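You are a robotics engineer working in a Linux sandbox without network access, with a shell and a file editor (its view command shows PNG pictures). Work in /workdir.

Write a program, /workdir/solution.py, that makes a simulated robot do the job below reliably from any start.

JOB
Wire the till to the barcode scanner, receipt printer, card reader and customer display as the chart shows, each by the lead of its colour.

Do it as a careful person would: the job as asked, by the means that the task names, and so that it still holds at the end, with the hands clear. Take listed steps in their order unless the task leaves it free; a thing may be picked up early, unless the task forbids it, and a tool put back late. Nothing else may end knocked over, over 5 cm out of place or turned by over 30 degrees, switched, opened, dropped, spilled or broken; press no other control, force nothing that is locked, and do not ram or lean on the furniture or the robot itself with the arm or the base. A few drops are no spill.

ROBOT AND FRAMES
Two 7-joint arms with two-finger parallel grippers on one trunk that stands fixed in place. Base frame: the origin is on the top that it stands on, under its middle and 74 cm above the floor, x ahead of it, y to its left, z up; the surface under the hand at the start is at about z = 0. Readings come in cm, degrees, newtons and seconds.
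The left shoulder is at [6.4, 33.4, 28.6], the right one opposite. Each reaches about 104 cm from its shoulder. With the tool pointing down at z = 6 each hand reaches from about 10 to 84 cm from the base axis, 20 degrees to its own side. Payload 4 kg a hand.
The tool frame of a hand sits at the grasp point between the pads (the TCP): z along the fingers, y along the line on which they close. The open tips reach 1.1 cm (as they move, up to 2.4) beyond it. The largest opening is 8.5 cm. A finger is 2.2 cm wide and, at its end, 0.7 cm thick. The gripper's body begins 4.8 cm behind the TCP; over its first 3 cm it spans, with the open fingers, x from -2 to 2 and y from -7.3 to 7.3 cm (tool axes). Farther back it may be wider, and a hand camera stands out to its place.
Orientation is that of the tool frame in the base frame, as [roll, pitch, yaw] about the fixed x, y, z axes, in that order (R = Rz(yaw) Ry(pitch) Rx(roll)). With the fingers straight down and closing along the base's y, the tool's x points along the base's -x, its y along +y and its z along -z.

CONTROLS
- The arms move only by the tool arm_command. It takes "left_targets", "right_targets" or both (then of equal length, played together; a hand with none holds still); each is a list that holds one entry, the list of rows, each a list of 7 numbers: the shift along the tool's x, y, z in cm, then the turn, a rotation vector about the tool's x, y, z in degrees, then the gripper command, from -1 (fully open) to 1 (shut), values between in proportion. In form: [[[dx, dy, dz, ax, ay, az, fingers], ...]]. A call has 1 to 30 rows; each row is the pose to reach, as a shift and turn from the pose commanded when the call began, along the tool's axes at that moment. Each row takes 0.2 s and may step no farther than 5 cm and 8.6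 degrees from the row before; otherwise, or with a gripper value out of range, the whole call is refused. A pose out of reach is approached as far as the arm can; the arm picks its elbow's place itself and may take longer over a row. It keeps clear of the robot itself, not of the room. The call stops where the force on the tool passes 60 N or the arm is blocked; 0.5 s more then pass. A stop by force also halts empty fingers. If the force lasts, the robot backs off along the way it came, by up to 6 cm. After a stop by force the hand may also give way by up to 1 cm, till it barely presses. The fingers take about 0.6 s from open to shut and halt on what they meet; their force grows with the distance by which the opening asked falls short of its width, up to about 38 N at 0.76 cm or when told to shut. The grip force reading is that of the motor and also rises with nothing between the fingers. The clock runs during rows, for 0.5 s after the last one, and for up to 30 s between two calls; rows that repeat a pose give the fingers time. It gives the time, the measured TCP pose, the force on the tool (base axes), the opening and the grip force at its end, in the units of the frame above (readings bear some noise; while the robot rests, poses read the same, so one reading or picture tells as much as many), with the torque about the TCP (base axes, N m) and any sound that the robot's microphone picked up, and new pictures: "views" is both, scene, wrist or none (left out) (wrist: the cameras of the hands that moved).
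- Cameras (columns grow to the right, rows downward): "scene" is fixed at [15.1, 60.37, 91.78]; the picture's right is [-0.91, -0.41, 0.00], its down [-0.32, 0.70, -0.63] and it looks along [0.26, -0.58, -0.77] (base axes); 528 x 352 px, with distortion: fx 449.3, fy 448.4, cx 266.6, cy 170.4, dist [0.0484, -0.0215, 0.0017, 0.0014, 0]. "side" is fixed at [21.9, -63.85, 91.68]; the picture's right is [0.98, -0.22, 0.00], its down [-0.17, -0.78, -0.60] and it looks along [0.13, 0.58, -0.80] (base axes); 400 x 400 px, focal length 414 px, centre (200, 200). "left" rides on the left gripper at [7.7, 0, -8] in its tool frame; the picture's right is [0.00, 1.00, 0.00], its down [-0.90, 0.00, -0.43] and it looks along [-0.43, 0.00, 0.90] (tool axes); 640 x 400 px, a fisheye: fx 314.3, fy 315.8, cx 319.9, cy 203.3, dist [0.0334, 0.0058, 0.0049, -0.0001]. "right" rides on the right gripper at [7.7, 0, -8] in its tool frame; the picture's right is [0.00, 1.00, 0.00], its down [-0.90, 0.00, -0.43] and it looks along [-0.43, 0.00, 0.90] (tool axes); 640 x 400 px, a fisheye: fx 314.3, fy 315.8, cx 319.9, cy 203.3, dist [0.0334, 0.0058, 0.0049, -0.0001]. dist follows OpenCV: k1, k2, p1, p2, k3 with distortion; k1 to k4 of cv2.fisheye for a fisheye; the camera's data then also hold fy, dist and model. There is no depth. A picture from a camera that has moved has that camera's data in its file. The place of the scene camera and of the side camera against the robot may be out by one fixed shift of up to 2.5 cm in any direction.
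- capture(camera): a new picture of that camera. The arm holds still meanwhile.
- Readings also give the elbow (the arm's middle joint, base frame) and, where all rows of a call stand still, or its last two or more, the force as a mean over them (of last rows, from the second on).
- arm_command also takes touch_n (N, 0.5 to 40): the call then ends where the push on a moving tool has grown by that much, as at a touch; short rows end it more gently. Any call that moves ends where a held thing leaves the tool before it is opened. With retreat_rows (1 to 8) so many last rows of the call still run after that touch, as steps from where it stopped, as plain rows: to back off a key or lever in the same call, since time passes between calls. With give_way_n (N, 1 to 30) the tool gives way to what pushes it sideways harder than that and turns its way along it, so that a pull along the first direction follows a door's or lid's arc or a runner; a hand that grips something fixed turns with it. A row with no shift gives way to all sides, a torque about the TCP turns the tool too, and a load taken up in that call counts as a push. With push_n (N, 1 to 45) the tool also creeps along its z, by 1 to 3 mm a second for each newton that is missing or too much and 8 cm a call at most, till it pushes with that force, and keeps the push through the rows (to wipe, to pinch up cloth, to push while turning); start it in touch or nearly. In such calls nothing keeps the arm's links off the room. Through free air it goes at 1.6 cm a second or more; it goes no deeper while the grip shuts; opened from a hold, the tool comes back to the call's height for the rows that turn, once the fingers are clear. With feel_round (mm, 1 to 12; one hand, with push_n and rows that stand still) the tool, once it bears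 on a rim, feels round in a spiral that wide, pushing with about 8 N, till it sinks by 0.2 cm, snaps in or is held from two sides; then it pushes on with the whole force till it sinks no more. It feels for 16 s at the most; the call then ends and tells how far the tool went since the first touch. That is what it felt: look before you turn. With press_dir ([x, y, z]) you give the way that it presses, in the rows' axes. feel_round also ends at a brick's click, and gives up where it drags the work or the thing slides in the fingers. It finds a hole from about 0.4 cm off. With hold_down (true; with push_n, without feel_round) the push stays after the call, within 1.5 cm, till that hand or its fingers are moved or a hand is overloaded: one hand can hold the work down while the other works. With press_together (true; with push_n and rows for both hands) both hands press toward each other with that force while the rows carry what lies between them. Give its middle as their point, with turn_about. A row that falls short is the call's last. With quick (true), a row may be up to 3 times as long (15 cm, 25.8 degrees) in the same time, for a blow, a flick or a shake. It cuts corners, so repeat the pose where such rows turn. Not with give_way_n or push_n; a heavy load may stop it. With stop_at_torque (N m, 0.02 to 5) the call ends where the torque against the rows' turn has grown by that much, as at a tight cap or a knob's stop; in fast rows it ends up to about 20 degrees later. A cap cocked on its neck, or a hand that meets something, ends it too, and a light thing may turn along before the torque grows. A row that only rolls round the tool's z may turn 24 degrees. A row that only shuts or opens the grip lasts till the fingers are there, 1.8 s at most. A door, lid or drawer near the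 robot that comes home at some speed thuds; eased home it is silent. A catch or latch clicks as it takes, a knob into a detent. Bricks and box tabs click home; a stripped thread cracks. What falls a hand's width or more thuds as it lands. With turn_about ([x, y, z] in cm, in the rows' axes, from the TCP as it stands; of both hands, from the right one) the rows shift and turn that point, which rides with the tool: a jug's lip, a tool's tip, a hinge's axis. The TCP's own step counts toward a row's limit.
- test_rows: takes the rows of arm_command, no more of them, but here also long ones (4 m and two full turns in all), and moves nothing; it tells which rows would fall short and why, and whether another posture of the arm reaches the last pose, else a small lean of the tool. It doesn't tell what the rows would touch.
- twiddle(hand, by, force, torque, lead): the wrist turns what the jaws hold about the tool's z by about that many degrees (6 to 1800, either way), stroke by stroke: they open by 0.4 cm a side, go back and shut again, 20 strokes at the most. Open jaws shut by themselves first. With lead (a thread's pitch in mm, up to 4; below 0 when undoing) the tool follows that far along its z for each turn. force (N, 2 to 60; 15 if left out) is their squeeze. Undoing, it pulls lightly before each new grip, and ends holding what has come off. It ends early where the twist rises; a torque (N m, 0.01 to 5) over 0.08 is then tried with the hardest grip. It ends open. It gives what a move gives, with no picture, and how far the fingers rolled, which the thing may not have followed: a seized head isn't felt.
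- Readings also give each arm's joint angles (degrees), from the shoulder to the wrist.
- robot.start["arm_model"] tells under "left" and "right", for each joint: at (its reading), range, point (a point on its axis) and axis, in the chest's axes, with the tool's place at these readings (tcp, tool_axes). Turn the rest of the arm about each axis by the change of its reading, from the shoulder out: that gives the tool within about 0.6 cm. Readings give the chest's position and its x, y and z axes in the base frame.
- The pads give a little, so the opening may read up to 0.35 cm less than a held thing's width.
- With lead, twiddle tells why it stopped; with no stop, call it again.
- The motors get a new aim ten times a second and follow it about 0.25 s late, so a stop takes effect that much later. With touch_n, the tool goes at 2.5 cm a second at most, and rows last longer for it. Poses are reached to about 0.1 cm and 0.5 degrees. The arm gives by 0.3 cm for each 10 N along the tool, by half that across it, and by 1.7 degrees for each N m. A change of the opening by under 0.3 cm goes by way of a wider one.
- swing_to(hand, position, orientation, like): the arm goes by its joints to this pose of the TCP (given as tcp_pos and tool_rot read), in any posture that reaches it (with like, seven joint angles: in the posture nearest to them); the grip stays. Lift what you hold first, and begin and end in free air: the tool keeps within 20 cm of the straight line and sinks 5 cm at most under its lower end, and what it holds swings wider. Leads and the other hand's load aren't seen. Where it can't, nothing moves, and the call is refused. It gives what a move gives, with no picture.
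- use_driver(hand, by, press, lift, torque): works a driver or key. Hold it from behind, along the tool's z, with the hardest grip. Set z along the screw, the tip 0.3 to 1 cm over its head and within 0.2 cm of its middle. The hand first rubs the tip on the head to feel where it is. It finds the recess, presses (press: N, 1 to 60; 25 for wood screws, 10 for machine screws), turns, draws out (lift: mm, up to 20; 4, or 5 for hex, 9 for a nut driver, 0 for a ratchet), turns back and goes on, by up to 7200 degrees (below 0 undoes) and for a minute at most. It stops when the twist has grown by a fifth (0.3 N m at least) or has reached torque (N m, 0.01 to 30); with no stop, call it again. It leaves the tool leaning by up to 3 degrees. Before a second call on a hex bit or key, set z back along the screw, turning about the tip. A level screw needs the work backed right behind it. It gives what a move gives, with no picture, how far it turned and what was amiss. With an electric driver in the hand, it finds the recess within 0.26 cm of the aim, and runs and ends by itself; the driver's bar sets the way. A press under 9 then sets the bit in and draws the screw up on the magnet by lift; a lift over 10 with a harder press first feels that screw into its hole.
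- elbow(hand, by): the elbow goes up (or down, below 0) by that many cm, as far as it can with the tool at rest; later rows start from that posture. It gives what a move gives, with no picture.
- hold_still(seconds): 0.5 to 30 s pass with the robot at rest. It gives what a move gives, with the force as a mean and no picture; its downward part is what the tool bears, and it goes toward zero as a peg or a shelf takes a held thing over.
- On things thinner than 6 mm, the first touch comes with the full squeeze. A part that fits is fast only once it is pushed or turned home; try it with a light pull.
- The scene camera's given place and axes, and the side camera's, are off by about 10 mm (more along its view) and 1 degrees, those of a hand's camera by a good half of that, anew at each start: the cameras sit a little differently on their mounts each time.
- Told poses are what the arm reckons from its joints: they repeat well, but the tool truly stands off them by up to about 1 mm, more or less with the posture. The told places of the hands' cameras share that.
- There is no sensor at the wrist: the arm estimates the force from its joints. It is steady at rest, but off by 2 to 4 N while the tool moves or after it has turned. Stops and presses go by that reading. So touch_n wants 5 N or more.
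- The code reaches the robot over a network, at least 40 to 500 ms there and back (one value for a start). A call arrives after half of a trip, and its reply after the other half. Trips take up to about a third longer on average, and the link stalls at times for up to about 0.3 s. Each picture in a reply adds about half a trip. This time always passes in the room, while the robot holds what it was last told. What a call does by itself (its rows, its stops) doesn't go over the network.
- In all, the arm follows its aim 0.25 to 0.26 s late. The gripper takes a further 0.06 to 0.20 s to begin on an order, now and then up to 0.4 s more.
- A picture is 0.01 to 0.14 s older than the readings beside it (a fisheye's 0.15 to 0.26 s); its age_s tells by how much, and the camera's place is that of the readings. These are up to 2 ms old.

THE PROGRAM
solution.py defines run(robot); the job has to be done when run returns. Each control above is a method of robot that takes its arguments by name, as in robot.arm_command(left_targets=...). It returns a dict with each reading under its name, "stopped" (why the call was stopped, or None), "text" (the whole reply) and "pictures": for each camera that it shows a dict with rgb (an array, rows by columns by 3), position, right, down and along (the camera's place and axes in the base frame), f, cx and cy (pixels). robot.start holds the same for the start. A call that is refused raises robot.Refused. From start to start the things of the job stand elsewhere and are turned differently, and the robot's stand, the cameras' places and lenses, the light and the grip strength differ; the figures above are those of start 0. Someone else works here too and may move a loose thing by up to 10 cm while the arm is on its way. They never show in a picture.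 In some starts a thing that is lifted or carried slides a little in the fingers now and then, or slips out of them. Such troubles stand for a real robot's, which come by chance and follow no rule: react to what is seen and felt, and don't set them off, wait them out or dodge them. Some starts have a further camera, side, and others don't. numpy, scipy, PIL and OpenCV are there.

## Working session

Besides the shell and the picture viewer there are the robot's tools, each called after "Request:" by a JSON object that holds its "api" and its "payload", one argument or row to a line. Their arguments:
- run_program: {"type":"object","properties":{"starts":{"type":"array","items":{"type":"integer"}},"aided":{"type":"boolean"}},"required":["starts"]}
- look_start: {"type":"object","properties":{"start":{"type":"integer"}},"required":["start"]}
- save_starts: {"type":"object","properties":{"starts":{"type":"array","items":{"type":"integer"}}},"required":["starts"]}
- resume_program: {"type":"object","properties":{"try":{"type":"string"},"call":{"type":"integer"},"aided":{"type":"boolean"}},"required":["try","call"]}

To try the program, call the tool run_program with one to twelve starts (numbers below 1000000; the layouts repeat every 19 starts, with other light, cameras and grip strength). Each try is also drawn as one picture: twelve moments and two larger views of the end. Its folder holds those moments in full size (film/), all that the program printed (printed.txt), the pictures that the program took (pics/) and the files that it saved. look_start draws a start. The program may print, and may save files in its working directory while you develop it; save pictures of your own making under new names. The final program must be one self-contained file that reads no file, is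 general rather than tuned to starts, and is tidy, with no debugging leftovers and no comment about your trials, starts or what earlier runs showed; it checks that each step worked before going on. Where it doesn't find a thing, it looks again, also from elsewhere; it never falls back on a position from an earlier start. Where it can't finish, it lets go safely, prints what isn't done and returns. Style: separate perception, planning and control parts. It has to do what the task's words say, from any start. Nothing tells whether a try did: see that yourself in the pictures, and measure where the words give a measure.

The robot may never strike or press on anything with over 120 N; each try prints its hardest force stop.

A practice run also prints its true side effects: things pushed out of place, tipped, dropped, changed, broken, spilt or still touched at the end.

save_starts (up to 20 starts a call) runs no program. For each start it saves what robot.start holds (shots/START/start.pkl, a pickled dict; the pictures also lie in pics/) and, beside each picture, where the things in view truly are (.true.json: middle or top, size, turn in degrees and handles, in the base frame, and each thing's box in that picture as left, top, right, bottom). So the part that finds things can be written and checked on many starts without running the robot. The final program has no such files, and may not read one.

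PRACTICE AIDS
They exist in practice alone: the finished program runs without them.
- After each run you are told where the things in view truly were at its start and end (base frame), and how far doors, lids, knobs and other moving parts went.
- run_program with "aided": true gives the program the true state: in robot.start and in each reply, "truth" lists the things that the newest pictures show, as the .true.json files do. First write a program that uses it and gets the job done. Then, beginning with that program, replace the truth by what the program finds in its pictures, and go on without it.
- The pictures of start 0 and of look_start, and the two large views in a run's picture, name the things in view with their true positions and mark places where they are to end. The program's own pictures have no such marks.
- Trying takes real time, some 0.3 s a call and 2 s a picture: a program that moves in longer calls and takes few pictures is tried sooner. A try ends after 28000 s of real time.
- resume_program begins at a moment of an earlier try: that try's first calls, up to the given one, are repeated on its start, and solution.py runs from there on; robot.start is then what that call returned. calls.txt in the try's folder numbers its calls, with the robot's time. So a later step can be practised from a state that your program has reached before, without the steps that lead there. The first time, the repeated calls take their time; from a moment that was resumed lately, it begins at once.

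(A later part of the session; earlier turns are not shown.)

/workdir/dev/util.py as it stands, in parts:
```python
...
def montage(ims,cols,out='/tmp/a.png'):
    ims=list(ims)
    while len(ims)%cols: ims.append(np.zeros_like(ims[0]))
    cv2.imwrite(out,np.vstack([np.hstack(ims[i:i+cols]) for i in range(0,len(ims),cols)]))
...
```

```bash
cd /workdir && cat src/e_bench.py src/h_arms.py src/z_debug.py
```

```text
# ======================================================================================
# Perception: what is known of the desk
# ======================================================================================

MOST_GAP, MOST_SKEW = 0.15, 4.0     # of a plug that is fully home


def seated_pose(socket, short=0.0):
    """The pose of a plug that is home in the socket, or short of it by so much."""
    return level_pose(socket.p - (socket.shape.length / 2 + short) * ahead(socket.heading), socket.heading)


def combined(old, new):
    """Two measurements of one socket as one."""
    best, other = sorted((old, new), key=lambda s: s.error)
    share = best.error ** 2 / (best.error ** 2 + other.error ** 2)
    return replace(best, p=best.p + share * (other.p - best.p), views=old.views + new.views,
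                   heading=best.heading + share * float(wrap(other.heading - best.heading)),
                   tint=np.average([old.tint, new.tint], axis=0, weights=[len(old.views), len(new.views)]))


class Bench:
    """The sockets and plugs seen so far, and which socket each end of each lead belongs in."""

    def __init__(self):
        self.sockets = []       # all that were seen, before they are told apart
        self.ports = {}         # (colour, TILL or DEVICE) -> Socket
        self.filled = set()     # the ports that hold their plug
        self.proud = {}         # of those, the ones whose plug isn't fully home -> by how much it stands out
        self.plugs = []         # the loose plugs
        self.drapes = {}        # colour -> a place where that lead lies over an appliance
        self.missed = []        # the plugs that a close look didn't confirm
        self.shifts = Counter()  # colour -> how often that lead was shifted since it was last plugged in
        self.tried = []         # where the fingers have shifted or missed a plug

    def note_sockets(self, view):
        for socket in find_sockets(view):
            twins = [s for s in self.sockets if np.linalg.norm(s.p - socket.p) < 2.5]
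            self.sockets = [s for s in self.sockets if s not in twins] + [reduce(combined, twins, socket)]

    def stands_alone(self, socket):
        return all(other is socket or np.linalg.norm(other.p - socket.p) > 7.5 for other in self.sockets)

    def till_sockets(self):
        """The sockets that stand close together on one front, with that front's heading."""
        close = [s for s in self.sockets if not self.stands_alone(s)]

        def row_of(socket):
            places = seated_pose(socket).local([s.p for s in close]) - (socket.shape.length / 2, 0.0, 0.0)
            return [s for s, (x, y, _) in zip(close, places) if abs(x) < 0.8 + 0.06 * abs(y) and abs(y) < 21.0]

        row = max(map(row_of, close), key=len, default=[])
        if len(row) < len(COLOURS):
            return row
        row = sorted(row, key=lambda s: s.error)[:len(COLOURS)]
        points = np.array([s.p for s in row])
        normal = np.linalg.svd(points[:, :2] - points[:, :2].mean(axis=0))[2][1]
        normal *= np.sign(normal @ ahead(row[0].heading)[:2])
        return [replace(s, heading=float(np.degrees(np.arctan2(normal[1], normal[0])))) for s in row]

    def device_socket(self, colour):
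        matching = (s for s in self.sockets if s.stripe == colour)
        return min(matching, key=lambda s: (not self.stands_alone(s), s.error), default=None)

    def row(self):
        """The till's sockets and then the devices' own, once all eight are found; before that, none."""
        till, devices = self.till_sockets(), [self.device_socket(colour) for colour in COLOURS]
        if None in devices or Counter(s.shape for s in till) != Counter(SHAPES.values()):
            return []
        return till + devices if min(np.linalg.norm(t.p - d.p) for t, d in product(till, devices)) > 2.5 else []

    def lookalikes(self):
        """The sockets that only their labels tell apart, from right to left."""
        row = self.row()
        return sorted((s for s in row if sum(other.shape == s.shape for other in row) > 2), key=lambda s: s.p[1])

    def work_out_wiring(self, margin):
        """Pairs each device with the till's socket that bears the same word. False if not by that margin."""
        row = self.row()
        till, devices, words = row[:len(COLOURS)], row[len(COLOURS):], {s: label_of(s) for s in row}
        ranking = sorted(((sum(likeness(words[t], words[d]) for t, d in zip(order, devices)), order)
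                          for order in permutations(till)
                          if all(t.shape == d.shape for t, d in zip(order, devices))), key=lambda r: -r[0])
        print("wiring", [round(r[0], 2) for r in ranking])
        if not row or ranking[0][0] - ranking[1][0] < margin:
            return False
        for colour, socket, device in zip(COLOURS, ranking[0][1], devices):
            self.ports[colour, TILL], self.ports[colour, DEVICE] = socket, device
        self.plugs = [plug for plug in self.plugs if self.before_row(plug.pose.p, plug.view)]
        return True

    def note_drapes(self):
        views = {view for socket in self.ports.values() for view in socket.views}
        for colour in COLOURS:
            places = [place for view, socket in product(views, self.ports.values())
                      for place in draped_on(view, socket, colour)]
            if len(places) > 15:
                self.drapes[colour] = np.median(places, axis=0)

    def open_ports(self, colour=None):
        return [port for port in self.ports if port not in self.filled and colour in (None, port[0])]

    def refresh(self, port, view):
        """Measures a port's socket anew. False if it isn't seen about where it was; a moved device is followed."""
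        old = self.ports[port]

        def matches(socket):
            return (socket.shape == old.shape and np.linalg.norm(socket.p - old.p) < 2.5
                    or (socket.stripe, DEVICE) == port)

        guesses = (replace(old, p=old.p + by * ahead(old.heading)) for by in (0.0, 0.5, -0.5, 1.0, -1.0))
        seen = (next(filter(None, (measure_socket(view, guess) for guess in guesses)), None)
                or next(filter(matches, find_sockets(view)), None))
        if seen is None:
            return False
        moved = np.linalg.norm(seen.p - old.p)
        self.ports[port] = combined(old, seen) if moved < 0.4 else seen
        if port[1] == TILL and moved < 0.8:
            self.ports[port] = replace(self.ports[port], heading=old.heading)
        return moved < 2.5

    def check(self, port, view, just_pressed=False):
        """Whether the view shows the port's plug in its socket; reopens the port if it shows the socket empty.

        Where a plug sits just after it was pressed home is the mark for later checks.
        """
        socket = self.ports[port]
        if view is None or not shows(view, Plug(port[0], seated_pose(socket))):
            return False
        sits = seating(view, socket, port[0])
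        print("  check", port, None if sits is None else sits.round(2))
        gap, aside, skew = (np.inf, 0.0, 0.0) if sits is None else sits
        self.proud.pop(port, None)
        if gap < 0.65:
            if just_pressed and abs(skew) < MOST_SKEW:
                self.ports[port] = replace(socket, p=socket.face(-aside, 0.0) - gap * ahead(socket.heading))
            elif gap > MOST_GAP or abs(skew) > MOST_SKEW:
                self.proud[port] = gap
            return True
        self.refresh(port, view)
        if self.ports[port] is not socket:
            self.filled.discard(port)
        elif port[1] == DEVICE:
            self.follow_plug(port, view)
        elif gap < 1.5:
            self.proud[port] = gap
        return False

    def follow_plug(self, port, view):
        """Follows a device that was moved with its plug in it; a view from elsewhere has to bear that out."""
        socket = self.ports[port]
        fits = [fit_plug([view], guess, ON_DESK) for guess in plug_guesses(view, port[0], SOCKET_HEIGHT)
                if np.linalg.norm(guess.pose.p - socket.p) < 7.0 and abs(wrap(guess.pose.heading - socket.heading)) < 40.0]
        plug = max(fits, key=lambda fit: fit.score, default=None)
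        if plug is not None and plug.score > DOUBTFUL:
            self.ports[port] = replace(socket, p=plug.pose.carry((plug.shape.length / 2, 0, 0)), heading=plug.pose.heading)

    def blocks(self, with_plugs):
        """Boxes on the desk that cover the appliances and the seated plugs: (frame, half sizes)."""
        for (colour, end), socket in self.ports.items():
            width, setback, height = TILL_OUTLINE if end == TILL else DEVICE_OUTLINES[colour]
            frame = level_pose(socket.p * (1, 1, 0) + DEPTH * ahead(socket.heading), socket.heading)
            yield frame, (DEPTH, width / 2, FRONT_HEIGHT)
            yield frame, (DEPTH - setback, width / 2, height)
            if with_plugs and (colour, end) in self.filled:
                shape = socket.shape
                yield frame, (DEPTH + shape.length + BOOT[0] + 0.5, shape.width / 2, SOCKET_HEIGHT + shape.height / 2)

    def clearance(self, points, with_plugs=True):
        """The least distance of the points from the appliances and the seated plugs; negative inside."""
        least = np.inf
        for frame, half in self.blocks(with_plugs):
            beyond = np.abs(frame.local(points)) - half
            least = min(least, np.min(np.linalg.norm(np.maximum(beyond, 0.0), axis=-1)
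                                      + np.minimum(beyond.max(axis=-1), 0.0)))
        return least

    def before_row(self, point, view=None):
        """Whether a point lies on the robot's side of the appliances' backs, in none and seen through none of them."""
        if not self.ports:
            return True
        till = self.ports[COLOURS[0], TILL]
        return ((point - till.p) @ ahead(till.heading) < 10.0 and self.clearance(point[None], False) > 0.0
                and (view is None or self.clearance(np.linspace(point, view.pose.p, 30), False) > -1.0))

    def seats(self, colour):
        """The poses of a lead's plugs that are home."""
        return [seated_pose(self.ports[port]) for port in self.filled if port[0] == colour]

    def span(self, colour, point):
        """How much of a lead it takes to get from its seated plugs to the point."""
        return sum(np.linalg.norm(point - seat.p) for seat in self.seats(colour))

    def note_plugs(self, view, lenient=False):
        """Takes in the loose plugs that the view shows, and forgets those that it should have shown.

        A doubtful outline counts only where a plug was before, or when lenient.
        """
        for colour in COLOURS:
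            known = [plug for plug in self.plugs if plug.colour == colour]
            seats, fits, kept = self.seats(colour), find_plugs(view, colour), []
            sure = [plug for plug in fits if plug.score > SURE]
            hidden = [plug for plug in known if not shows(view, plug)]
            doubtful = [plug for plug in fits if SURE >= plug.score > DOUBTFUL
                        and (lenient or any(overlapping(plug, old) for old in known))]
            for plug in sure + hidden + doubtful:
                if (self.before_row(plug.pose.p, plug.view) and not any(overlapping(plug, other) for other in kept)
                        and (plug in hidden or not any(in_line(view, plug.pose.p, seat) for seat in seats))):
                    kept.append(plug)
            limit = 2 - len(seats) if self.ports else None
            self.plugs = [plug for plug in self.plugs if plug.colour != colour] + kept[:limit]

    def suppose_plug(self, views, colour):
        """Notes a plug that can't be made out: at the spot where its cable most plainly comes to an end."""
        spots = [(spot, view) for view in views for spot in cable_spots(view, colour) if self.before_row(spot.p, view)]
        points = np.array([spot.p for spot, _ in spots])

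        def doubt(spot):
            x, y, _ = spot.local(points).T
            along = (np.abs(y) < np.abs(x)) & (np.abs(x) < 6.0)
            return (np.sum(along & (x > 0.5)) / (1.0 + np.sum(along & (x < 0.0))) + 1.0 / (1.0 + np.sum(along & (x < 0.0)))
                    + 9.0 * (0.0 < self.span(colour, spot.p) < 8.0) + 0.3 * self.misses(colour, spot.p))

        if spots:
            spot, view = min(spots, key=lambda s: doubt(s[0]))
            self.plugs.append(Plug(colour, spot.nudged([1.5, 0, SHAPES[colour].height / 2, 0, 0, 0]), view=view))

    def misses(self, colour, point):
        """How often a plug of this colour was expected near this place and then not made out."""
        return sum(plug.colour == colour and np.linalg.norm(plug.pose.p - point) < 4.0 for plug in self.missed)

    def buried(self, plug):
        """Whether a plug that a close look didn't confirm is likely to lie there under other leads."""
        misses, others = self.misses(plug.colour, plug.pose.p), [p for p in self.plugs if p.colour == plug.colour]
        if any(other.score > SURE and np.linalg.norm(other.pose.p - plug.pose.p) < 5.0 for other in others):
            return False
        return misses > 2 or not others and (plug.score == 0.0 or misses > 1)

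    def forget(self, plug):
        self.plugs = [other for other in self.plugs if not (other.colour == plug.colour and overlapping(other, plug))]

    def tries(self, point):
        """How often the fingers have worked at this place without getting a plug ready."""
        return sum(np.linalg.norm((point - tried)[:2]) < 0.8 for tried in self.tried)


def shows(view, plug):
    """Whether the view has the plug's place in plain sight."""
    corners = plug.pose.carry(np.concatenate(plug_parts(plug.shape)))
    return view.distance(plug.pose.p) < 36.0 and view.sees(corners).all()


def in_line(view, point, seat):
    """Whether a point lies on the camera's line of sight to a plug at the seat."""
    rays = seat.carry(grid(np.arange(-2.4, 1.5, 0.6), [0.0], [0.0])) - view.pose.p
    return np.min(np.linalg.norm(np.cross(point - view.pose.p, rays), axis=1) / np.linalg.norm(rays, axis=1)) < 1.5


def seating(view, socket, colour):
    """How far a plug stands out of its socket, to the left and askew; None if the view shows no plug there."""
    seat = seated_pose(socket)
    plug = fit_plug([view], Plug(colour, seat), (0.8, 0.5, 0.03, 0.0, 1.0, 8.0))
    return seat.step_to(plug.pose)[[0, 1, 5]] * (-1, 1, 1) if plug.score > DOUBTFUL else None

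# ======================================================================================
# Control: the arms
# ======================================================================================

WIDE_OPEN = 8.54


class Setback(Exception):
    """A step that didn't work out; the job goes on from a fresh look."""


class Rig:
    """The robot: its two arms, its latest readings and what it has heard."""

    def __init__(self, robot):
        self.robot, self.reply, self.sounds = robot, robot.start, []
        self.arms = {hand: Arm(self, hand) for hand in HANDS}

    def call(self, control, **arguments):
        """Runs a control; True if it ran to its end."""
        try:
            self.reply = getattr(self.robot, control)(**arguments)
        except self.robot.Refused as refusal:
            raise Setback(f"{control} was refused: {refusal}") from None
        self.sounds.append(str(self.reply.get("heard") or ""))
        return not self.reply["stopped"]

    def heard(self, word):
        return sum(sound.count(word) for sound in self.sounds)

    @property
    def joints(self):
        return {hand: arm.joints for hand, arm in self.arms.items()}

    def able_at(self, point):
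        """The joint angles of those arms that weren't held up near the point more than once."""
        able = {hand: arm.joints for hand, arm in self.arms.items()
                if sum(np.linalg.norm((place - point)[:2]) < 6.0 for place in arm.held_up) < 2}
        return able or self.joints

    def take(self, task):
        """The assigned arm, brought to the start of its route, with the other one out of the way."""
        arm, idle = self.arms[task.hand], self.arms[other_hand(task.hand)]
        if min(SIDE[task.hand] * (pose.p[1] - idle.pose.p[1]) for pose in [arm.pose, *task.route]) < 32.0:
            idle.park()
        arm.travel(task.route[0], task.joints)
        return arm

    def look_from(self, *poses):
        """A view from the first of the poses that a hand can get to; None if there is no such pose."""
        routes = ([at_height(pose, max(pose.p[2], TRAVEL_HEIGHT)), pose] for pose in poses)
        for task in filter(None, (assign(route, self.joints) for route in routes)):
            with suppress(Setback):
                arm = self.take(task)
                if task.route[1].p[2] < TRAVEL_HEIGHT:
                    arm.reach(task.route[1], rest=0)
                return arm.look()
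        return None


class Arm:
    def __init__(self, rig, hand):
        self.rig, self.hand = rig, hand
        self.asked_opening = WIDE_OPEN
        self.camera = None
        self.held_up = []       # the places that it didn't get to

    def reading(self, name):
        return self.rig.reply[f"{self.hand}_{name}"]

    @property
    def pose(self):
        axes = Rotation.from_euler("xyz", self.reading("tool_rot"), degrees=True).as_matrix()
        return Pose(np.array(self.reading("tcp_pos"), float), axes)

    @property
    def joints(self):
        return np.array(self.reading("joint angles"), float)

    @property
    def opening(self):
        return self.reading("width")

    def move(self, goal=None, opening=None, step=2.0, rest=2, **options):
        """Straight to the goal, step cm a row, then rest rows still. False if it was stopped."""
        if opening is not None:
            self.asked_opening = opening
        fingers = float(np.clip(1.0 - 2.0 * self.asked_opening / WIDE_OPEN, -1.0, 1.0))
        way = np.zeros(6) if goal is None else self.pose.step_to(goal)
        count = max(np.linalg.norm(way[:3]) / step, np.linalg.norm(way[3:]) / 6.0, goal is not None)
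        count = int(min(np.ceil(count), 30 - rest))
        shares = [k / count for k in range(1, count + 1)] + [1.0] * rest
        rows = [[*map(float, way * share), fingers] for share in shares]
        return self.rig.call("arm_command", **{f"{self.hand}_targets": [rows], "views": "none", **options})

    def reach(self, goal, **options):
        """A move that has to arrive."""
        if not self.move(goal, **options) or np.linalg.norm(self.pose.p - goal.p) > 1.0:
            self.held_up.append(goal.p)
            raise Setback(f"the {self.hand} hand was held up on its way")

    def swing_to(self, pose, joints):
        """Into a posture by the joints. False if the robot finds no way there."""
        angles = Rotation.from_matrix(pose.R).as_euler("xyz", degrees=True)
        try:
            arrived = self.rig.call("swing_to", hand=self.hand, position=pose.p.tolist(),
                                    orientation=angles.tolist(), like=joints.tolist())
        except Setback as why:
            print("  swing refused", why, self.hand, self.pose.p.round(), self.joints.round(), pose.p.round(), joints.round())
            return False
        if not arrived:
            raise Setback(f"the {self.hand} arm was stopped: {self.rig.reply['stopped']}")
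        return True

    def swing(self, poses, chain):
        """Along planned postures, in as few swings as keep the tool near its way; straight where it can't swing."""
        for pose, joints, following in zip(poses, chain, [*chain[1:], None]):
            if following is None or np.abs(following - self.joints)[:6].max() > 45.0:
                if not self.swing_to(pose, joints):
                    self.reach(pose, step=3.0, rest=0)

    def carry(self, goals, then):
        """Takes what the hand holds to the first goal from which it can go on to then."""
        for goal in goals:
            route = line(self.pose, goal) + [goal]
            chain, cost = plan_postures(self.hand, route + line(goal, then), start=self.joints)
            if np.isfinite(cost):
                return self.swing(route, chain[:len(route)])
        self.reach(goals[0], step=3.0)

    def close_on(self, tool, grasp):
        """Comes down round what lies at the tool's pose, and shuts the fingers on it, on a plug gently at first."""
        self.reach(backed(tool, APPROACH), opening=grasp.opening, step=3.0)
        self.move(tool, step=0.5, touch_n=10.0)
        if tool.local(self.pose.p)[2] < -0.45:
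            raise Setback(f"the {self.hand} fingers came down on something")
        for opening in [grasp.width - 0.3] * grasp.on_body + [0.0]:
            if not self.move(opening=opening, rest=1):
                self.release()
                raise Setback(f"the {self.hand} fingers were stopped as they shut")

    def push(self, direction, **options):
        self.move(rest=8, press_dir=(self.pose.R.T @ direction).tolist(), **options)

    def holds(self, width):
        return abs(self.opening - width) < 0.14

    def release(self):
        self.move(opening=self.opening + 1.2, rest=1)

    def rise(self, z=TRAVEL_HEIGHT, step=4.0):
        """Straight up to a height; an arm at full stretch then draws in toward its shoulder to get there."""
        for share in (0.0, 0.1):
            if self.pose.p[2] < z - 1.0:
                inward = on_side(self.hand, SHOULDER) - self.pose.p
                self.move(at_height(self.pose.shifted(share * inward), z), step=step, rest=0)

    def travel(self, goal, joints=None):
        """Takes the empty hand to a goal at travel height or above; it changes posture at a hub."""
        self.rise()
        route = line(self.pose, goal) + [goal] * 2
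        chain, cost = plan_postures(self.hand, route, start=self.joints, end=joints, spin=True)
        if np.isfinite(cost):
            return self.swing(route, chain)
        for hub in hub_poses(self.hand):
            route = through(hub, goal)
            chain, cost = plan_postures(self.hand, route, near=self.joints, end=joints, spin=True)
            if np.isfinite(cost):
                self.rise(hub.p[2] - 6.0)
                lean = Rotation.align_vectors(hub.R[:, 2], self.pose.R[:, 2])[0].as_matrix()
                self.move(Pose(hub.p, lean @ self.pose.R), step=4.0, rest=0)
                if self.swing_to(hub, chain[0]):
                    return self.swing(route, chain)
        raise Setback(f"the {self.hand} hand can't get to {goal.p.round()}")

    def park(self):
        """Out to its own side, turned whichever way is least trouble."""
        spot = on_side(self.hand, PARK)
        if np.linalg.norm(self.pose.p - spot) > 3.0:
            self.rise()
            goals = [tool_pose(spot, heading) for heading in range(0, 360, 45)]
            self.travel(min(goals, key=lambda g: plan_postures(self.hand, line(self.pose, g), start=self.joints)[1]))

    def picture(self):
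        self.move(views="wrist")
        return self.rig.reply["pictures"][self.hand]

    def look(self):
        return View(self.picture(), self.camera, self.opening)


import pickle as _pk, time as _t, traceback as _tb
_run = run
class _Spy:
    def __init__(s, r):
        s.r = r; s.start = r.start; s.Refused = r.Refused; s.log = [s.slim(r.start, 'start', {})]
    def slim(s, rep, name, kw):
        d = {k: v for k, v in rep.items() if k != 'pictures'}
        d['pictures'] = {h: {k: v for k, v in p.items() if k != 'rgb'} for h, p in (rep.get('pictures') or {}).items()}
        d['call'] = (name, kw); d['wall'] = _t.time()
        return d
    def __getattr__(s, name):
        def f(**kw):
            rep = getattr(s.r, name)(**kw); s.log.append(s.slim(rep, name, kw))
            if rep.get('heard') or rep['stopped']: _print(f'      #{len(s.log)-1}', name, rep.get('heard'), rep['stopped'])
            return rep
        return f
_STATE = None
def _restore(job):
    S = _STATE; A = np.array
    for h, (pic, told, true, desk) in S['cams'].items():
        arm = job.rig.arms[h]
        arm.camera = Camera(Lens(pic), Pose(A(told[0]), A(told[1])), Pose(A(true[0]), A(true[1])), A(desk))
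        arm.asked_opening = max(arm.opening, 2.5)
    for port, (p, heading) in S['ports'].items():
        job.bench.ports[port] = Socket(A(p), heading, SHAPES[port[0]], 0.1, np.zeros(2))
    job.bench.filled = set(S['filled'])
    job.let_go()
_print = print
_spy = None
def print(*a): _print(f'#{len(_spy.log)-1}', *a)
def run(robot):
    global _spy
    np.set_printoptions(suppress=True, linewidth=200)
    _spy = _Spy(robot); t0 = _t.time()
    try:
        if _STATE: Wiring.survey = _restore
        _run(_spy)
    except Exception:
        _print(_tb.format_exc())
    _print('wall', round(_t.time() - t0), 'cpu', round(_t.process_time()), 'sim', _spy.log[-1]['time'], 'calls', len(_spy.log), 'pics', sum(len(r['pictures']) for r in _spy.log))
    _pk.dump(_spy.log, open('slim.pkl', 'wb'))
```

```bash
cd /workdir && ls runs/022_start109/pics | head -30; cat runs/022_start109/printed.txt | head -40; cat dev/pics.py; cat dev/snag.py; cat dev/util.py
```

```text
363_left.json
363_left.png
363_scene.json
363_scene.png
365_left.json
365_left.png
365_scene.json
365_scene.png
367_left.json
367_left.png
367_scene.json
367_scene.png
369_left.json
369_left.png
369_scene.json
369_scene.png
371_left.json
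371_left.png
371_scene.json
371_scene.png
373_left.json
373_left.png
373_scene.json
373_scene.png
375_left.json
375_left.png
375_scene.json
375_scene.png
378_left.json
378_left.png
held [37.1 16.   2.6] 1.68 [0.3, -0.1, -1.4] ['']
released [37.1 16.   2.6] 2.88 [0.2, 0.0, -1.4] ['', '']
backed [37.1 16.   5.9] 2.88 [0.3, 1.4, -1.2] ['', '']
z10 [37.1 16.  10. ] 2.88 [0.5, -0.6, -1.9] ['', '']
wide [37.1 16.  10. ] 8.52 [0.4, -0.7, -1.6] ['', '']
roll+ [37.2 16.  10.1] 8.52 [-0.2, 1.2, 0.1] ['', '']
roll- [37.  16.1 10. ] 8.52 [2.3, 0.7, -1.5] ['thud', '']
up [37.2 16.1 18. ] 8.52 [0.3, 0.0, -0.6] ['', '']
from util import *
# pics.py run cols scale calls...
L=slim(sys.argv[1]); cols=int(sys.argv[2]); sc=float(sys.argv[3]); ims=[]
ids=[int(a) for a in sys.argv[4:] if '-' not in a]+[i for a in sys.argv[4:] if '-' in a for i in range(int(a.split('-')[0]),min(len(L),int(a.split('-')[1])+1))]
for i in sorted(ids):
    for h,p in L[i]['pictures'].items():
        if not os.path.exists(p['file']): continue
        im=cv2.imread(p['file'])
        if h in HANDS: im=im[::-1,::-1]
        im=cv2.resize((255*(im/255)**.8).astype(np.uint8),(int(640*sc),int(400*sc)),interpolation=cv2.INTER_CUBIC if sc>1 else cv2.INTER_AREA)
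        cv2.putText(im,f'#{i} {h}',(5,18),0,0.6,(0,255,255),2); ims.append(im)
montage(ims,cols)
from util import *
rows=[]
for d in sorted(glob.glob('runs/01[2-9]_*')+glob.glob('runs/02*_*')):
    if not os.path.exists(d+'/slim.pkl'): continue
    run=d[5:8].lstrip('0')+'s'+d.split('start')[1]
    try: L,V=allviews(run)
    except Exception as e: print(run,e); continue
    for i,v in list(V.items()):
        if v.camera is None: continue
        if v.reply[v.hand+'_finger_force']<5 and v.tool.p[2]>7:
            half,tip=v.opening/2,finger_reach(v.opening)
            pts=np.concatenate([grid([1.1],s*(half+np.arange(0.25,0.6,0.05)),np.arange(tip-5.0,tip-0.3,0.05)) for s in (-1,1)])
            a=(v.sample(v.any_colour*(np.ptp(blur(v.rgb,1.0),axis=2)>25),v.tool.carry(pts))>0.7).sum()*0.0025
            thick=max(float(v.depth_inside[c].max()) for c in COLOURS)*(v.pose.p[2]-3)/314
            rows.append((a,round(thick,1),run,i,v.reply['pictures'][v.hand]['file']))
        del V[i]
rows.sort(reverse=True)
print(len(rows)); print([(round(float(a),2),float(b),r,i) for a,b,r,i,f in rows[:40]])
pickle.dump(rows,open('/tmp/snag.pkl','wb'))
import sys,pickle,time; sys.path[:0]=['dev']
from sol import *
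def tp(r,h): return Pose(np.array(r[h+'_tcp_pos']),Rotation.from_euler('xyz',r[h+'_tool_rot'],degrees=True).as_matrix())
def views(L,h,cam=None):
    R=[r for r in L if r.get('pictures') and h in r['pictures']]
    cam=cam or calibrate_camera([(r['pictures'][h],tp(r,h)) for r in R if r[h+'_width']>8.4][:6])
    V=[View(r['pictures'][h],cam,r[h+'_width']) for r in R]
    for v,r in zip(V,R): v.reply=r
    return V
def load(run): return pickle.load(open(f'runs/{run}/log.pkl','rb'))
NM={FLAT:'F',BLOCK:'B',BARREL:'O'}
def overlay(v,pl,sc=6,r=42):
    c=np.round(v.project(pl.pose.p)).astype(int); r=int(3.3*314/v.distance(pl.pose.p)); sc=400/(2*r)
    M=np.array([[-sc,0,200+sc*c[0]],[0,-sc,200+sc*c[1]]])
    im=cv2.warpAffine((255*(v.rgb[...,::-1]/255)**.8).astype(np.uint8),M,(400,400),flags=cv2.INTER_CUBIC)
    for part in plug_parts(pl.shape):
        uv=v.project(pl.pose.carry(part))@M[:,:2].T+M[:,2]
        cv2.polylines(im,[cv2.convexHull((uv*16).astype(np.int32))],True,(255,0,255),1,cv2.LINE_AA,4)
    return im
def montage(ims,cols,out='/tmp/a.png'):
    ims=list(ims)
    while len(ims)%cols: ims.append(np.zeros_like(ims[0]))
    cv2.imwrite(out,np.vstack([np.hstack(ims[i:i+cols]) for i in range(0,len(ims),cols)]))
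import glob,os
def slim(run):
    n,_,s=str(run).partition("s"); d=glob.glob(f"runs/{int(n):03d}_start{s or chr(42)}")[0]
    L=pickle.load(open(d+'/slim.pkl','rb')); files=sorted(glob.glob(d+'/pics/*.png'))
    files=[f for f in files if not os.path.basename(f).startswith('000_')]
    for i,r in enumerate(L):
        for h,p in r['pictures'].items():
            f=f'{d}/pics/000_{h}.png' if i==0 else files.pop(0)
            assert h in os.path.basename(f),(f,h,i)
            p['file']=f
    return L
def rgbify(L):
    for r in L:
        for p in r['pictures'].values():
            if os.path.exists(p['file']): p['rgb']=cv2.imread(p['file'])[...,::-1].copy()
    return L
def allviews(run):
    L=rgbify(slim(run)); V={}
    for h in HANDS:
        R=[(i,r) for i,r in enumerate(L) if h in r['pictures'] and 'rgb' in r['pictures'][h]]
        if len(R)<2: continue
        cam=calibrate_camera([(r['pictures'][h],tp(r,h)) for i,r in R if r[h+'_width']>8.4][:3])
        for i,r in R:
            v=View(r['pictures'][h],cam,r[h+'_width']); v.reply=r; v.hand=h; V[i]=v
    return L,dict(sorted(V.items()))
```

```bash
cd /workdir && cat solution.py | tail -50; cat dev/trap2.py; cat dev/brief.py
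```

```text
            raise

    def work(self):
        """Does the job; gives the ports that aren't known to hold their plug."""
        self.survey()
        for port, s in self.bench.ports.items():
            print(port, s.p.round(2), round(s.heading, 1), round(s.error, 2))
        for _ in range(MOST_STEPS):
            try:
                if not self.bench.open_ports() or self.rig.heard("pop") > self.pops and self.plugs_lost() > 0:
                    unsure = self.check_ports()
                proud = [port for port in self.bench.proud if self.presses[port] < 2]
                if self.bench.open_ports():
                    self.step()
                elif not proud:
                    return sorted(unsure.union(self.bench.proud))
                else:
                    for port in proud:
                        self.press_home(port)
            except Setback as setback:
                print("  SETBACK", setback)
                self.let_go()
                if self.failures["search"] > 1:
                    break
        return self.bench.open_ports()


def run(robot):
    job = Wiring(robot)
    try:
        missing = [f"the {colour} lead isn't seen to be home in the {end}" for colour, end in job.work()]
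    except Setback as setback:
        missing = [str(setback)]
    with suppress(Setback):
        job.let_go()
    print("Not done: " + "; ".join(missing) if missing else "All four leads are plugged in at both ends.")

def run(robot):
    rig = Rig(robot); arm = rig.arms["left"]; arm.asked_opening = 0.0
    def shot(name):
        arm.move(views="both"); print(name, arm.pose.p.round(1), arm.opening, arm.reading("contact_force"), rig.sounds[-2:])
    shot("held")
    arm.release(); shot("released")
    arm.move(backed(arm.pose, 3.3), rest=0); shot("backed")
    arm.move(at_height(arm.pose, 10.0)); shot("z10")
    home = arm.pose
    arm.move(opening=WIDE_OPEN, rest=3); shot("wide")
    arm.move(home.nudged([0, 0, 0, 30, 0, 0])); shot("roll+")
    arm.move(home.nudged([0, 0, 0, -30, 0, 0])); shot("roll-")
    arm.move(home); arm.move(at_height(home, 18.0)); shot("up")
from util import *
out=pickle.load(open('/tmp/trap.pkl','rb')); import re
cur=None; res=[]
for o in out:
    run,i,col=o[:3]
    if run!=cur: L,V=allviews(run); ids=sorted(V); cur=run; T=open(glob.glob(f"runs/{int(run.split('s')[0]):03d}_start{run.split('s')[1]}")[0]+'/printed.txt').read()
    m=re.search(rf'#{i}\s+grip \[(.*?)\] ([\d.]+)',T); st,op=float(m[1].split()[0]),float(m[2])
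    vs=[V[k] for k in [k for k in ids if k<i][-2:]]; h=vs[1].hand
    tool=tp(L[i],h); fr=level_pose(tool.p*(1,1,0),tool_heading(tool)); sh=SHAPES[col]
    pl=Plug(col,at_height(fr.nudged([-st,0,0,0,0,0]),sh.height/2))
    half,xs=op/2,(-1.3,1.31); inner=min(sh.width/2+0.25,half-0.1)
    foreign=sum(taken_area(vs,fr,xs,sorted(s*np.array((inner,half))),col) for s in(-1,1))
    near=[min([abs(x-st) for x in crossings(v,pl)]+[9]) for v in vs]
    res.append((run,i,col,o[3],round(o[5]-foreign,2),np.round(near,2)))
print('own',[(r[0],r[1],float(r[4])) for r in sorted(res,key=lambda r:-r[4])[:12]])
for r in res:
    if min(r[5])<2.0: print(r)
import glob,sys,re,collections
for f in sorted(sum([glob.glob(f'runs/{a}*/printed.txt') for a in sys.argv[1:]],[])):
    T=open(f).read().splitlines(); n=lambda k:sum(k in l for l in T)
    print(f[5:-12],'L',int(f.split('start')[1].split('/')[0])%19,'shift',n('  shift'),'rake',n('  rake'),'stale',n('stale'),'hand',n('  taken'),'search',n(' search '),'feel',n('feel_round'),'pop',n(' pop'),'thud',n('thud'),'|',T[-2][:70],'|',T[-1])
    for l in T:
        if 'SETBACK' in l or 'Error' in l or 'undrape' in l: print('     ',l[:130])
```

```bash
cd /workdir && python - <<'E'
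import cv2,glob,numpy as np,sys
sys.path[:0]=['dev']
from util import montage
ims=[]
for f,n in zip(sorted(glob.glob('runs/022_start109/pics/3*_left.png')),'held released backed z10 wide roll+ roll- up'.split()):
    im=cv2.imread(f)[::-1,::-1]; im=cv2.resize((255*(im/255)**.8).astype(np.uint8),(480,300),interpolation=cv2.INTER_AREA); cv2.putText(im,n,(5,18),0,0.6,(0,255,255),2); ims.append(im)
montage(ims,3)
E
```

```text
(no output)
```

View /tmp/a.png

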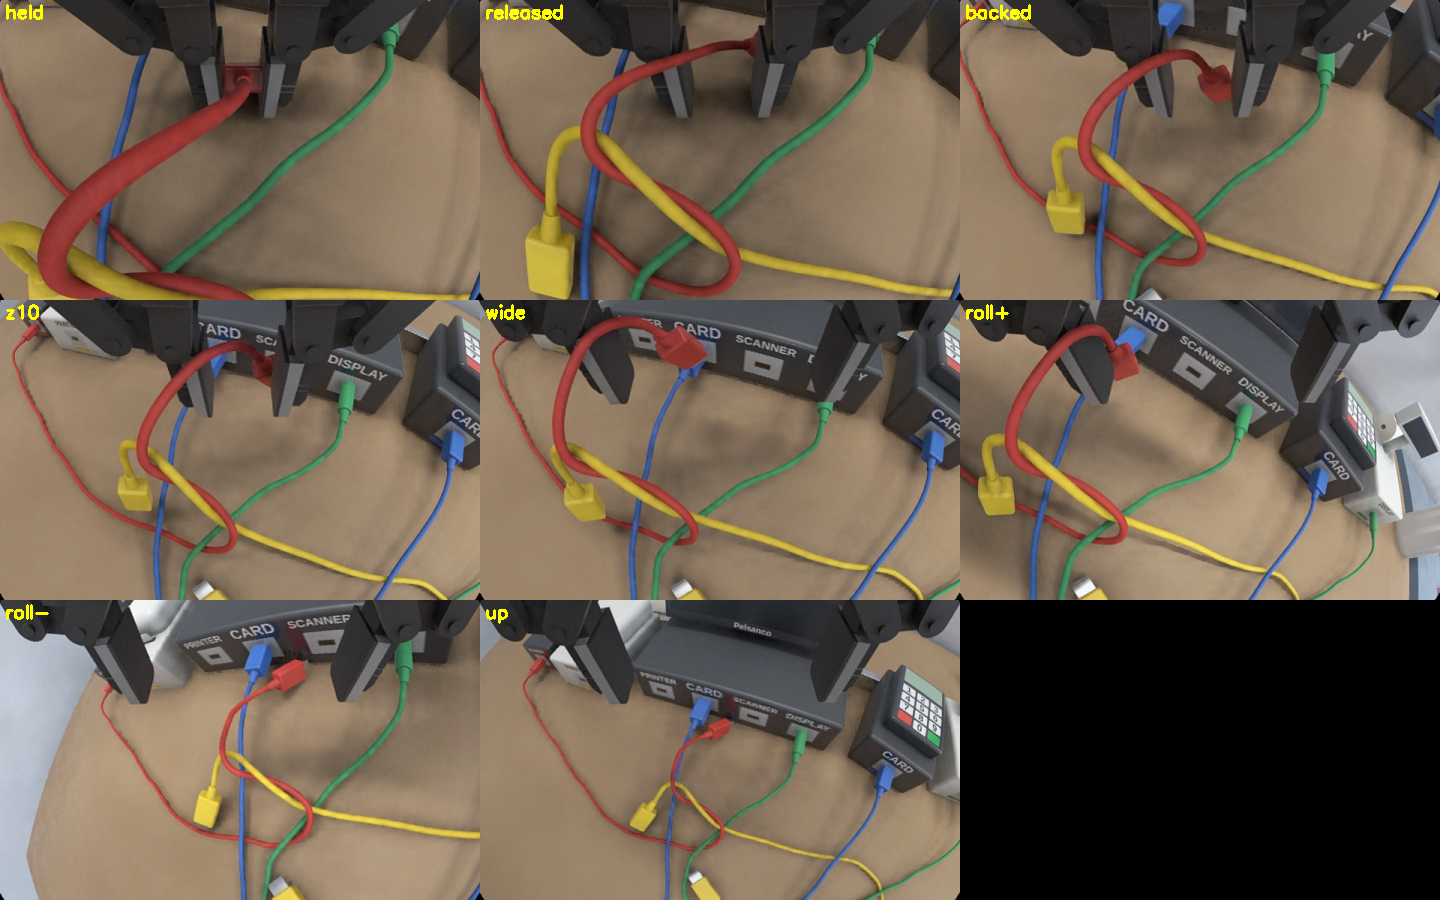

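```bash
cd /workdir && cat dev/lay.py; cat dev/tplan.py; python dev/lay.py 2>&1 | tail -30; cat src/f_kinematics.py | sed -n 1,127p
```

```text
from util import *
from tdet import true_plugs
import re
# initial plug places in the till's frame, the order of work and the shifts per colour
seen={}
for d in sorted(glob.glob('runs/01[25]_*')+glob.glob('runs/02*_*')):
    if not os.path.exists(d+'/slim.pkl'): continue
    s=int(d.split('start')[1]); T=open(d+'/printed.txt').read()
    ports={(m[1],m[2]):(np.array(m[3].split(),float),float(m[4])) for m in re.finditer(r"#\d+ \('(\w+)', '(\w+)'\) \[([^\]]*)\] (-?[\d.]+) 0\.\d+\n",T)}
    if len(ports)<8: continue
    order=[]; trouble=Counter(); col=None
    for l in T.splitlines():
        m=re.match(r"#\d+ \('(\w+)', '(\w+)'\) \[.*\] -?\d+ [\d.]+ (\(|None)",l)
        if m: col=m[1]
        if 'snap' in l and 'push' in l and col not in order: order.append(col)
        if re.search(r'  (shift|rake) ',l): trouble[col]+=1
        if ' pop' in l: trouble[col]+=100
    L=pickle.load(open(d+'/slim.pkl','rb'))
    P=[(c,p,t) for c,p,t in true_plugs(L[0])]
    seen.setdefault(s%19,[]).append((s,d[5:8],ports,P,order,trouble))
pickle.dump(seen,open('/tmp/lay.pkl','wb'))
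BGR={'red':(0,0,255),'yellow':(0,200,230),'green':(0,160,0),'blue':(255,80,0)}
ims=[]
for k in sorted(seen):
    s,_,ports,P,_,_=max(seen[k],key=lambda e:len(e[3]))
    F=level_pose(np.mean([ports[c,'till'][0] for c in COLOURS],axis=0),ports['red','till'][1])
    im=np.full((270,450,3),255,np.uint8); uv=lambda p:tuple(int(round(a)) for a in (225-5*F.local(p)[1],25-5*F.local(p)[0]))
    for x in range(0,50,10): cv2.line(im,(0,25+5*x),(450,25+5*x),(225,225,225))
    for (c,e),(p,h) in ports.items(): cv2.line(im,uv(p),uv(p-3*ahead(h)),BGR[c],5)
    for c,p,t in P:
        cv2.circle(im,uv(p),5,BGR[c],-1)
    cv2.putText(im,f'L{k}',(3,14),0,0.5,(0,0,0),1)
    for j,(s,b,_,_,order,tr) in enumerate(seen[k]):
        cv2.putText(im,f'{b} s{s} '+' '.join(f'{c[0]}{tr[c]}' for c in order),(3,265-13*j),0,0.42,(0,0,0),1)
    cv2.rectangle(im,(0,0),(449,269),(0,0,0)); ims.append(im)
montage(ims,4)
from util import *
from tdet import true_plugs
# tplan.py run calls... : what would be planned for each plug shown in those views
def bench_for(L,V,upto=22):
    b=Bench()
    for i,v in V.items():
        if 0<i<=upto: b.note_sockets(v)
    assert b.work_out_wiring(0.1); return b
def set_filled(b,L,i):
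    b.filled=set()
    for r in L[:i+1]:
        for c,p,t in true_plugs(r):
            if abs(p[2]-2.8)<0.15 and abs(t["tilt"]-90)<3 and min(np.linalg.norm(p-r[h+'_tcp_pos']) for h in HANDS)>5:
                port=min([(c,TILL),(c,DEVICE)],key=lambda q:np.linalg.norm(b.ports[q].p-p))
                if np.linalg.norm(b.ports[port].p-p)<3: b.filled.add(port)
def draw_grasp(im,v,g,col,k=1.5):
    for s in(-1,1):
        q=g.frame.carry([(x,s*y,0.3) for x,y in((-1.1,g.opening/2),(1.1,g.opening/2),(1.1,g.opening/2+.75),(-1.1,g.opening/2+.75))])
        cv2.polylines(im,[((v.project(q)+0.5)*k*16-8).astype(np.int32)],True,col,1,cv2.LINE_AA,4)
def draw_plug(im,v,p,col,k=1.5):
    for part in plug_parts(p.shape):
        cv2.polylines(im,[cv2.convexHull(((v.project(p.pose.carry(part))+0.5)*k*16-8).astype(np.int32))],True,col,1,cv2.LINE_AA,4)
if __name__=='__main__':
    ims=[]
    for arg in sys.argv[1:]:
        run,ids=arg.split(':'); L,V=allviews(run); b=bench_for(L,V)
        for i in map(int,ids.split(',')):
            v=V[i]; set_filled(b,L,i); b.plugs=[]; b.note_plugs(v,True)
            now={h:np.array(L[i][h+'_joint angles']) for h in HANDS}
            p=min(b.plugs,key=lambda p:np.linalg.norm(p.pose.p-v.tool.carry([4,0,17])))
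            port=b.open_ports(p.colour)[-1]; t=time.time()
            task=assign(plugging_route(p,b.ports[port]),now); g=task and direct_grasp(b,[v],p)
            m=None if g else plan_manoeuvre(b,p,b.ports[port],now)
            print(run,i,port,p.pose.p.round(1),round(p.score,2),task and task.hand,'direct' if g else '',g and (p.pose.local(g.frame.p)[0].round(2),round(g.opening,2),round(g.crowding,2)),m and ('shift' if m.grasp else 'rake',round(m.cost,2),m.grasp and p.pose.local(m.grasp.frame.p)[0].round(1),m.task.hand,m.route[-1].p.round(1)),round(time.time()-t,1))
            im=cv2.resize((255*(v.rgb[...,::-1]/255)**.8).astype(np.uint8),None,fx=1.5,fy=1.5,interpolation=cv2.INTER_CUBIC)
            if g: draw_grasp(im,v,g,(255,255,255))
            if m:
                if m.grasp: draw_grasp(im,v,m.grasp,(255,255,0))
                draw_plug(im,v,m.result,(255,0,255))
            im=im[::-1,::-1][180:,250:710].copy(); cv2.putText(im,f'{run}#{i}',(5,18),0,0.6,(0,255,255),2); ims.append(im)
    montage(ims,4)

# ======================================================================================
# Planning: postures of the arms
# ======================================================================================

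SIDE = {"left": 1.0, "right": -1.0}
SHOULDER = np.array([6.0, 33.0, 28.6])
UPPER_ARM, FOREARM, WRIST_TO_TCP = 42.08, 31.43, 30.95
JOINT_LOW = np.array([-175.0, -126.0, -175.0, 2.0, -175.0, -117.0, -175.0])
JOINT_HIGH = np.array([175.0, 126.0, 175.0, 145.0, 175.0, 117.0, 175.0])
SWIVELS = np.arange(-50.0, 71.0, 5.0)       # of the elbow about the line from shoulder to wrist; + is outward
PARK = (24.0, 58.0, 30.0)                   # for the left hand, as are the places to change posture at
HUBS = ((41.0, 18.0, 31.0), (32.0, 62.0, 31.0), (46.0, 36.0, 34.0))


def on_side(hand, point):
    return np.asarray(point, float) * (1.0, SIDE[hand], 1.0)


def other_hand(hand):
    return HANDS[1 - HANDS.index(hand)]


def from_feet(point):
    """How far a point is from the nearer of the two columns that the arms stand on."""
    return min(np.linalg.norm((point - on_side(hand, SHOULDER))[:2]) for hand in HANDS)


def hub_poses(hand):
    """Poses in which the wrist is nearly straight, so that the tool stays close by while the posture changes."""
    for place, spin in product(HUBS, (90.0, -90.0)):
        x, y, _ = on_side(hand, place - SHOULDER)
        yield tool_pose(on_side(hand, place), np.degrees(np.arctan2(y, x)), 40.0).nudged([0, 0, 0, 0, 0, spin])


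def mirrored(joints, bend):
    """The same posture with a bending joint folded the other way and its neighbours turned round."""
    joints = joints.copy()
    joints[:, bend] *= -1.0
    joints[:, [bend - 1, bend + 1]] += 180.0
    return wrap(joints)


def postures(hand, pose):
    """All joint angles that reach the pose, and for each a cost that grows near the joints' limits."""
    side, shoulder = SIDE[hand], on_side(hand, SHOULDER)
    wrist = pose.p - WRIST_TO_TCP * pose.R[:, 2]
    span = np.linalg.norm(wrist - shoulder)
    if (not UPPER_ARM - FOREARM < span < UPPER_ARM + FOREARM or from_feet(pose.p) < 14.5
            or np.linalg.norm((pose.p - on_side(other_hand(hand), PARK))[:2]) < 20.0):
        return np.zeros((1, 7)), np.full(1, np.inf)
    axis = (wrist - shoulder) / span
    up = UP - axis[2] * axis
    up /= np.linalg.norm(up)
    along = (UPPER_ARM ** 2 - FOREARM ** 2 + span ** 2) / (2 * span)
    swivel = np.radians(SWIVELS)[:, None]
    elbow = shoulder + along * axis + np.sqrt(UPPER_ARM ** 2 - along ** 2) * (
        np.cos(swivel) * up + side * np.sin(swivel) * np.cross(up, axis))
    frame, angles = Rotation.identity(len(SWIVELS)), []
    for link in (elbow - shoulder, wrist - elbow, pose.R[:, 2]):
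        x, y, z = frame.apply(link, inverse=True).T
        angles += [np.arctan2(y, x), np.arctan2(np.hypot(x, y), z)]
        frame = frame * Rotation.from_euler("ZY", np.column_stack(angles[-2:]))
    x, y, _ = frame.apply(-pose.R[:, 0], inverse=True).T
    joints = np.degrees(np.column_stack(angles + [np.arctan2(y, x)])) * (-side, 1, side, 1, side, 1, side)
    for bend in (1, 5):
        joints = np.concatenate([joints, mirrored(joints, bend)])
    margin = np.minimum(joints - JOINT_LOW, JOINT_HIGH - joints) * (1, 1, 1, 2.5, 1, 1, 1)
    cost = np.sum(np.maximum(25.0 - margin, 0.0) ** 2, axis=1) / 100.0 + np.tile((SWIVELS - 10.0) ** 2 / 2500.0, 4)
    cost += max(span - 70.0, 0.0) ** 2 / 4.0
    from_post = np.linalg.norm(np.linspace(elbow, wrist, 5)[..., :2], axis=-1).min(axis=0)
    allowed = (margin.min(axis=1) > 7.0) & np.tile((elbow[:, 2] > 32.0) & (from_post > 12.0), 4)
    return joints, np.where(allowed, cost, np.inf)


def plan_postures(hand, poses, start=None, near=None, end=None, spin=False):
    """The cheapest unbroken chain of postures through the poses, and its cost (inf if there is none).

    It joins on to the joint angles start and end, or else begins as close to near as is cheap.
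    With spin, the hand may turn the long way round, as only an empty one can.
    """
    stages = [postures(hand, pose) for pose in poses]
    if start is not None:
        stages.insert(0, (np.array([start]), np.zeros(1)))
    if end is not None:
        stages[-1] = (np.array([end]), np.zeros(1))
    total, choices = stages[0][1], []
    if near is not None:
        total = total + 0.01 * np.abs(stages[0][0] - near).sum(axis=1)
    for (before, _), (after, cost) in zip(stages, stages[1:]):
        change = np.abs(after[:, None] - before[None]) * (1, 1, 1, 1, 1, 1, 0.15 if spin else 1)
        totals = total + np.where(change.max(axis=2) < 60.0, np.sum(change ** 2, axis=2) / 2500.0, np.inf)
        choices.append(totals.argmin(axis=1))
        total = totals.min(axis=1) + cost
    picks = [total.argmin()]
    for choice in reversed(choices):
        picks.insert(0, choice[picks[0]])
    return [joints[pick] for (joints, _), pick in zip(stages, picks)][-len(poses):], float(total.min())


def line(start, goal, pace=12.0):
    """Poses along the straight way, from the first after the start up to the goal."""
    way = start.step_to(goal)
    count = int(np.ceil(max(1.0, np.linalg.norm(way[:3]) / pace, np.linalg.norm(way[3:]) / (2.5 * pace))))
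    return [start.nudged(way * k / count) for k in range(1, count + 1)]


def through(*poses, pace=12.0):
    """The straight ways from each pose to the next as one list, the first pose included."""
    return [poses[0]] + [pose for a, b in zip(poses, poses[1:]) for pose in line(a, b, pace)]


@dataclass
class Assignment:
    """A hand for a route, and the posture to begin it in."""
    hand: str
    route: list
    joints: np.ndarray
    cost: float


def assign(route, now):
    """The hand that best follows the route, given both arms' joint angles now; None if neither can."""
    plans = {hand: plan_postures(hand, route, near=now[hand]) for hand in now}
    hand = min(plans, key=lambda h: plans[h][1])
    chain, cost = plans[hand]
    return Assignment(hand, route, chain[0], cost) if np.isfinite(cost) else None
```

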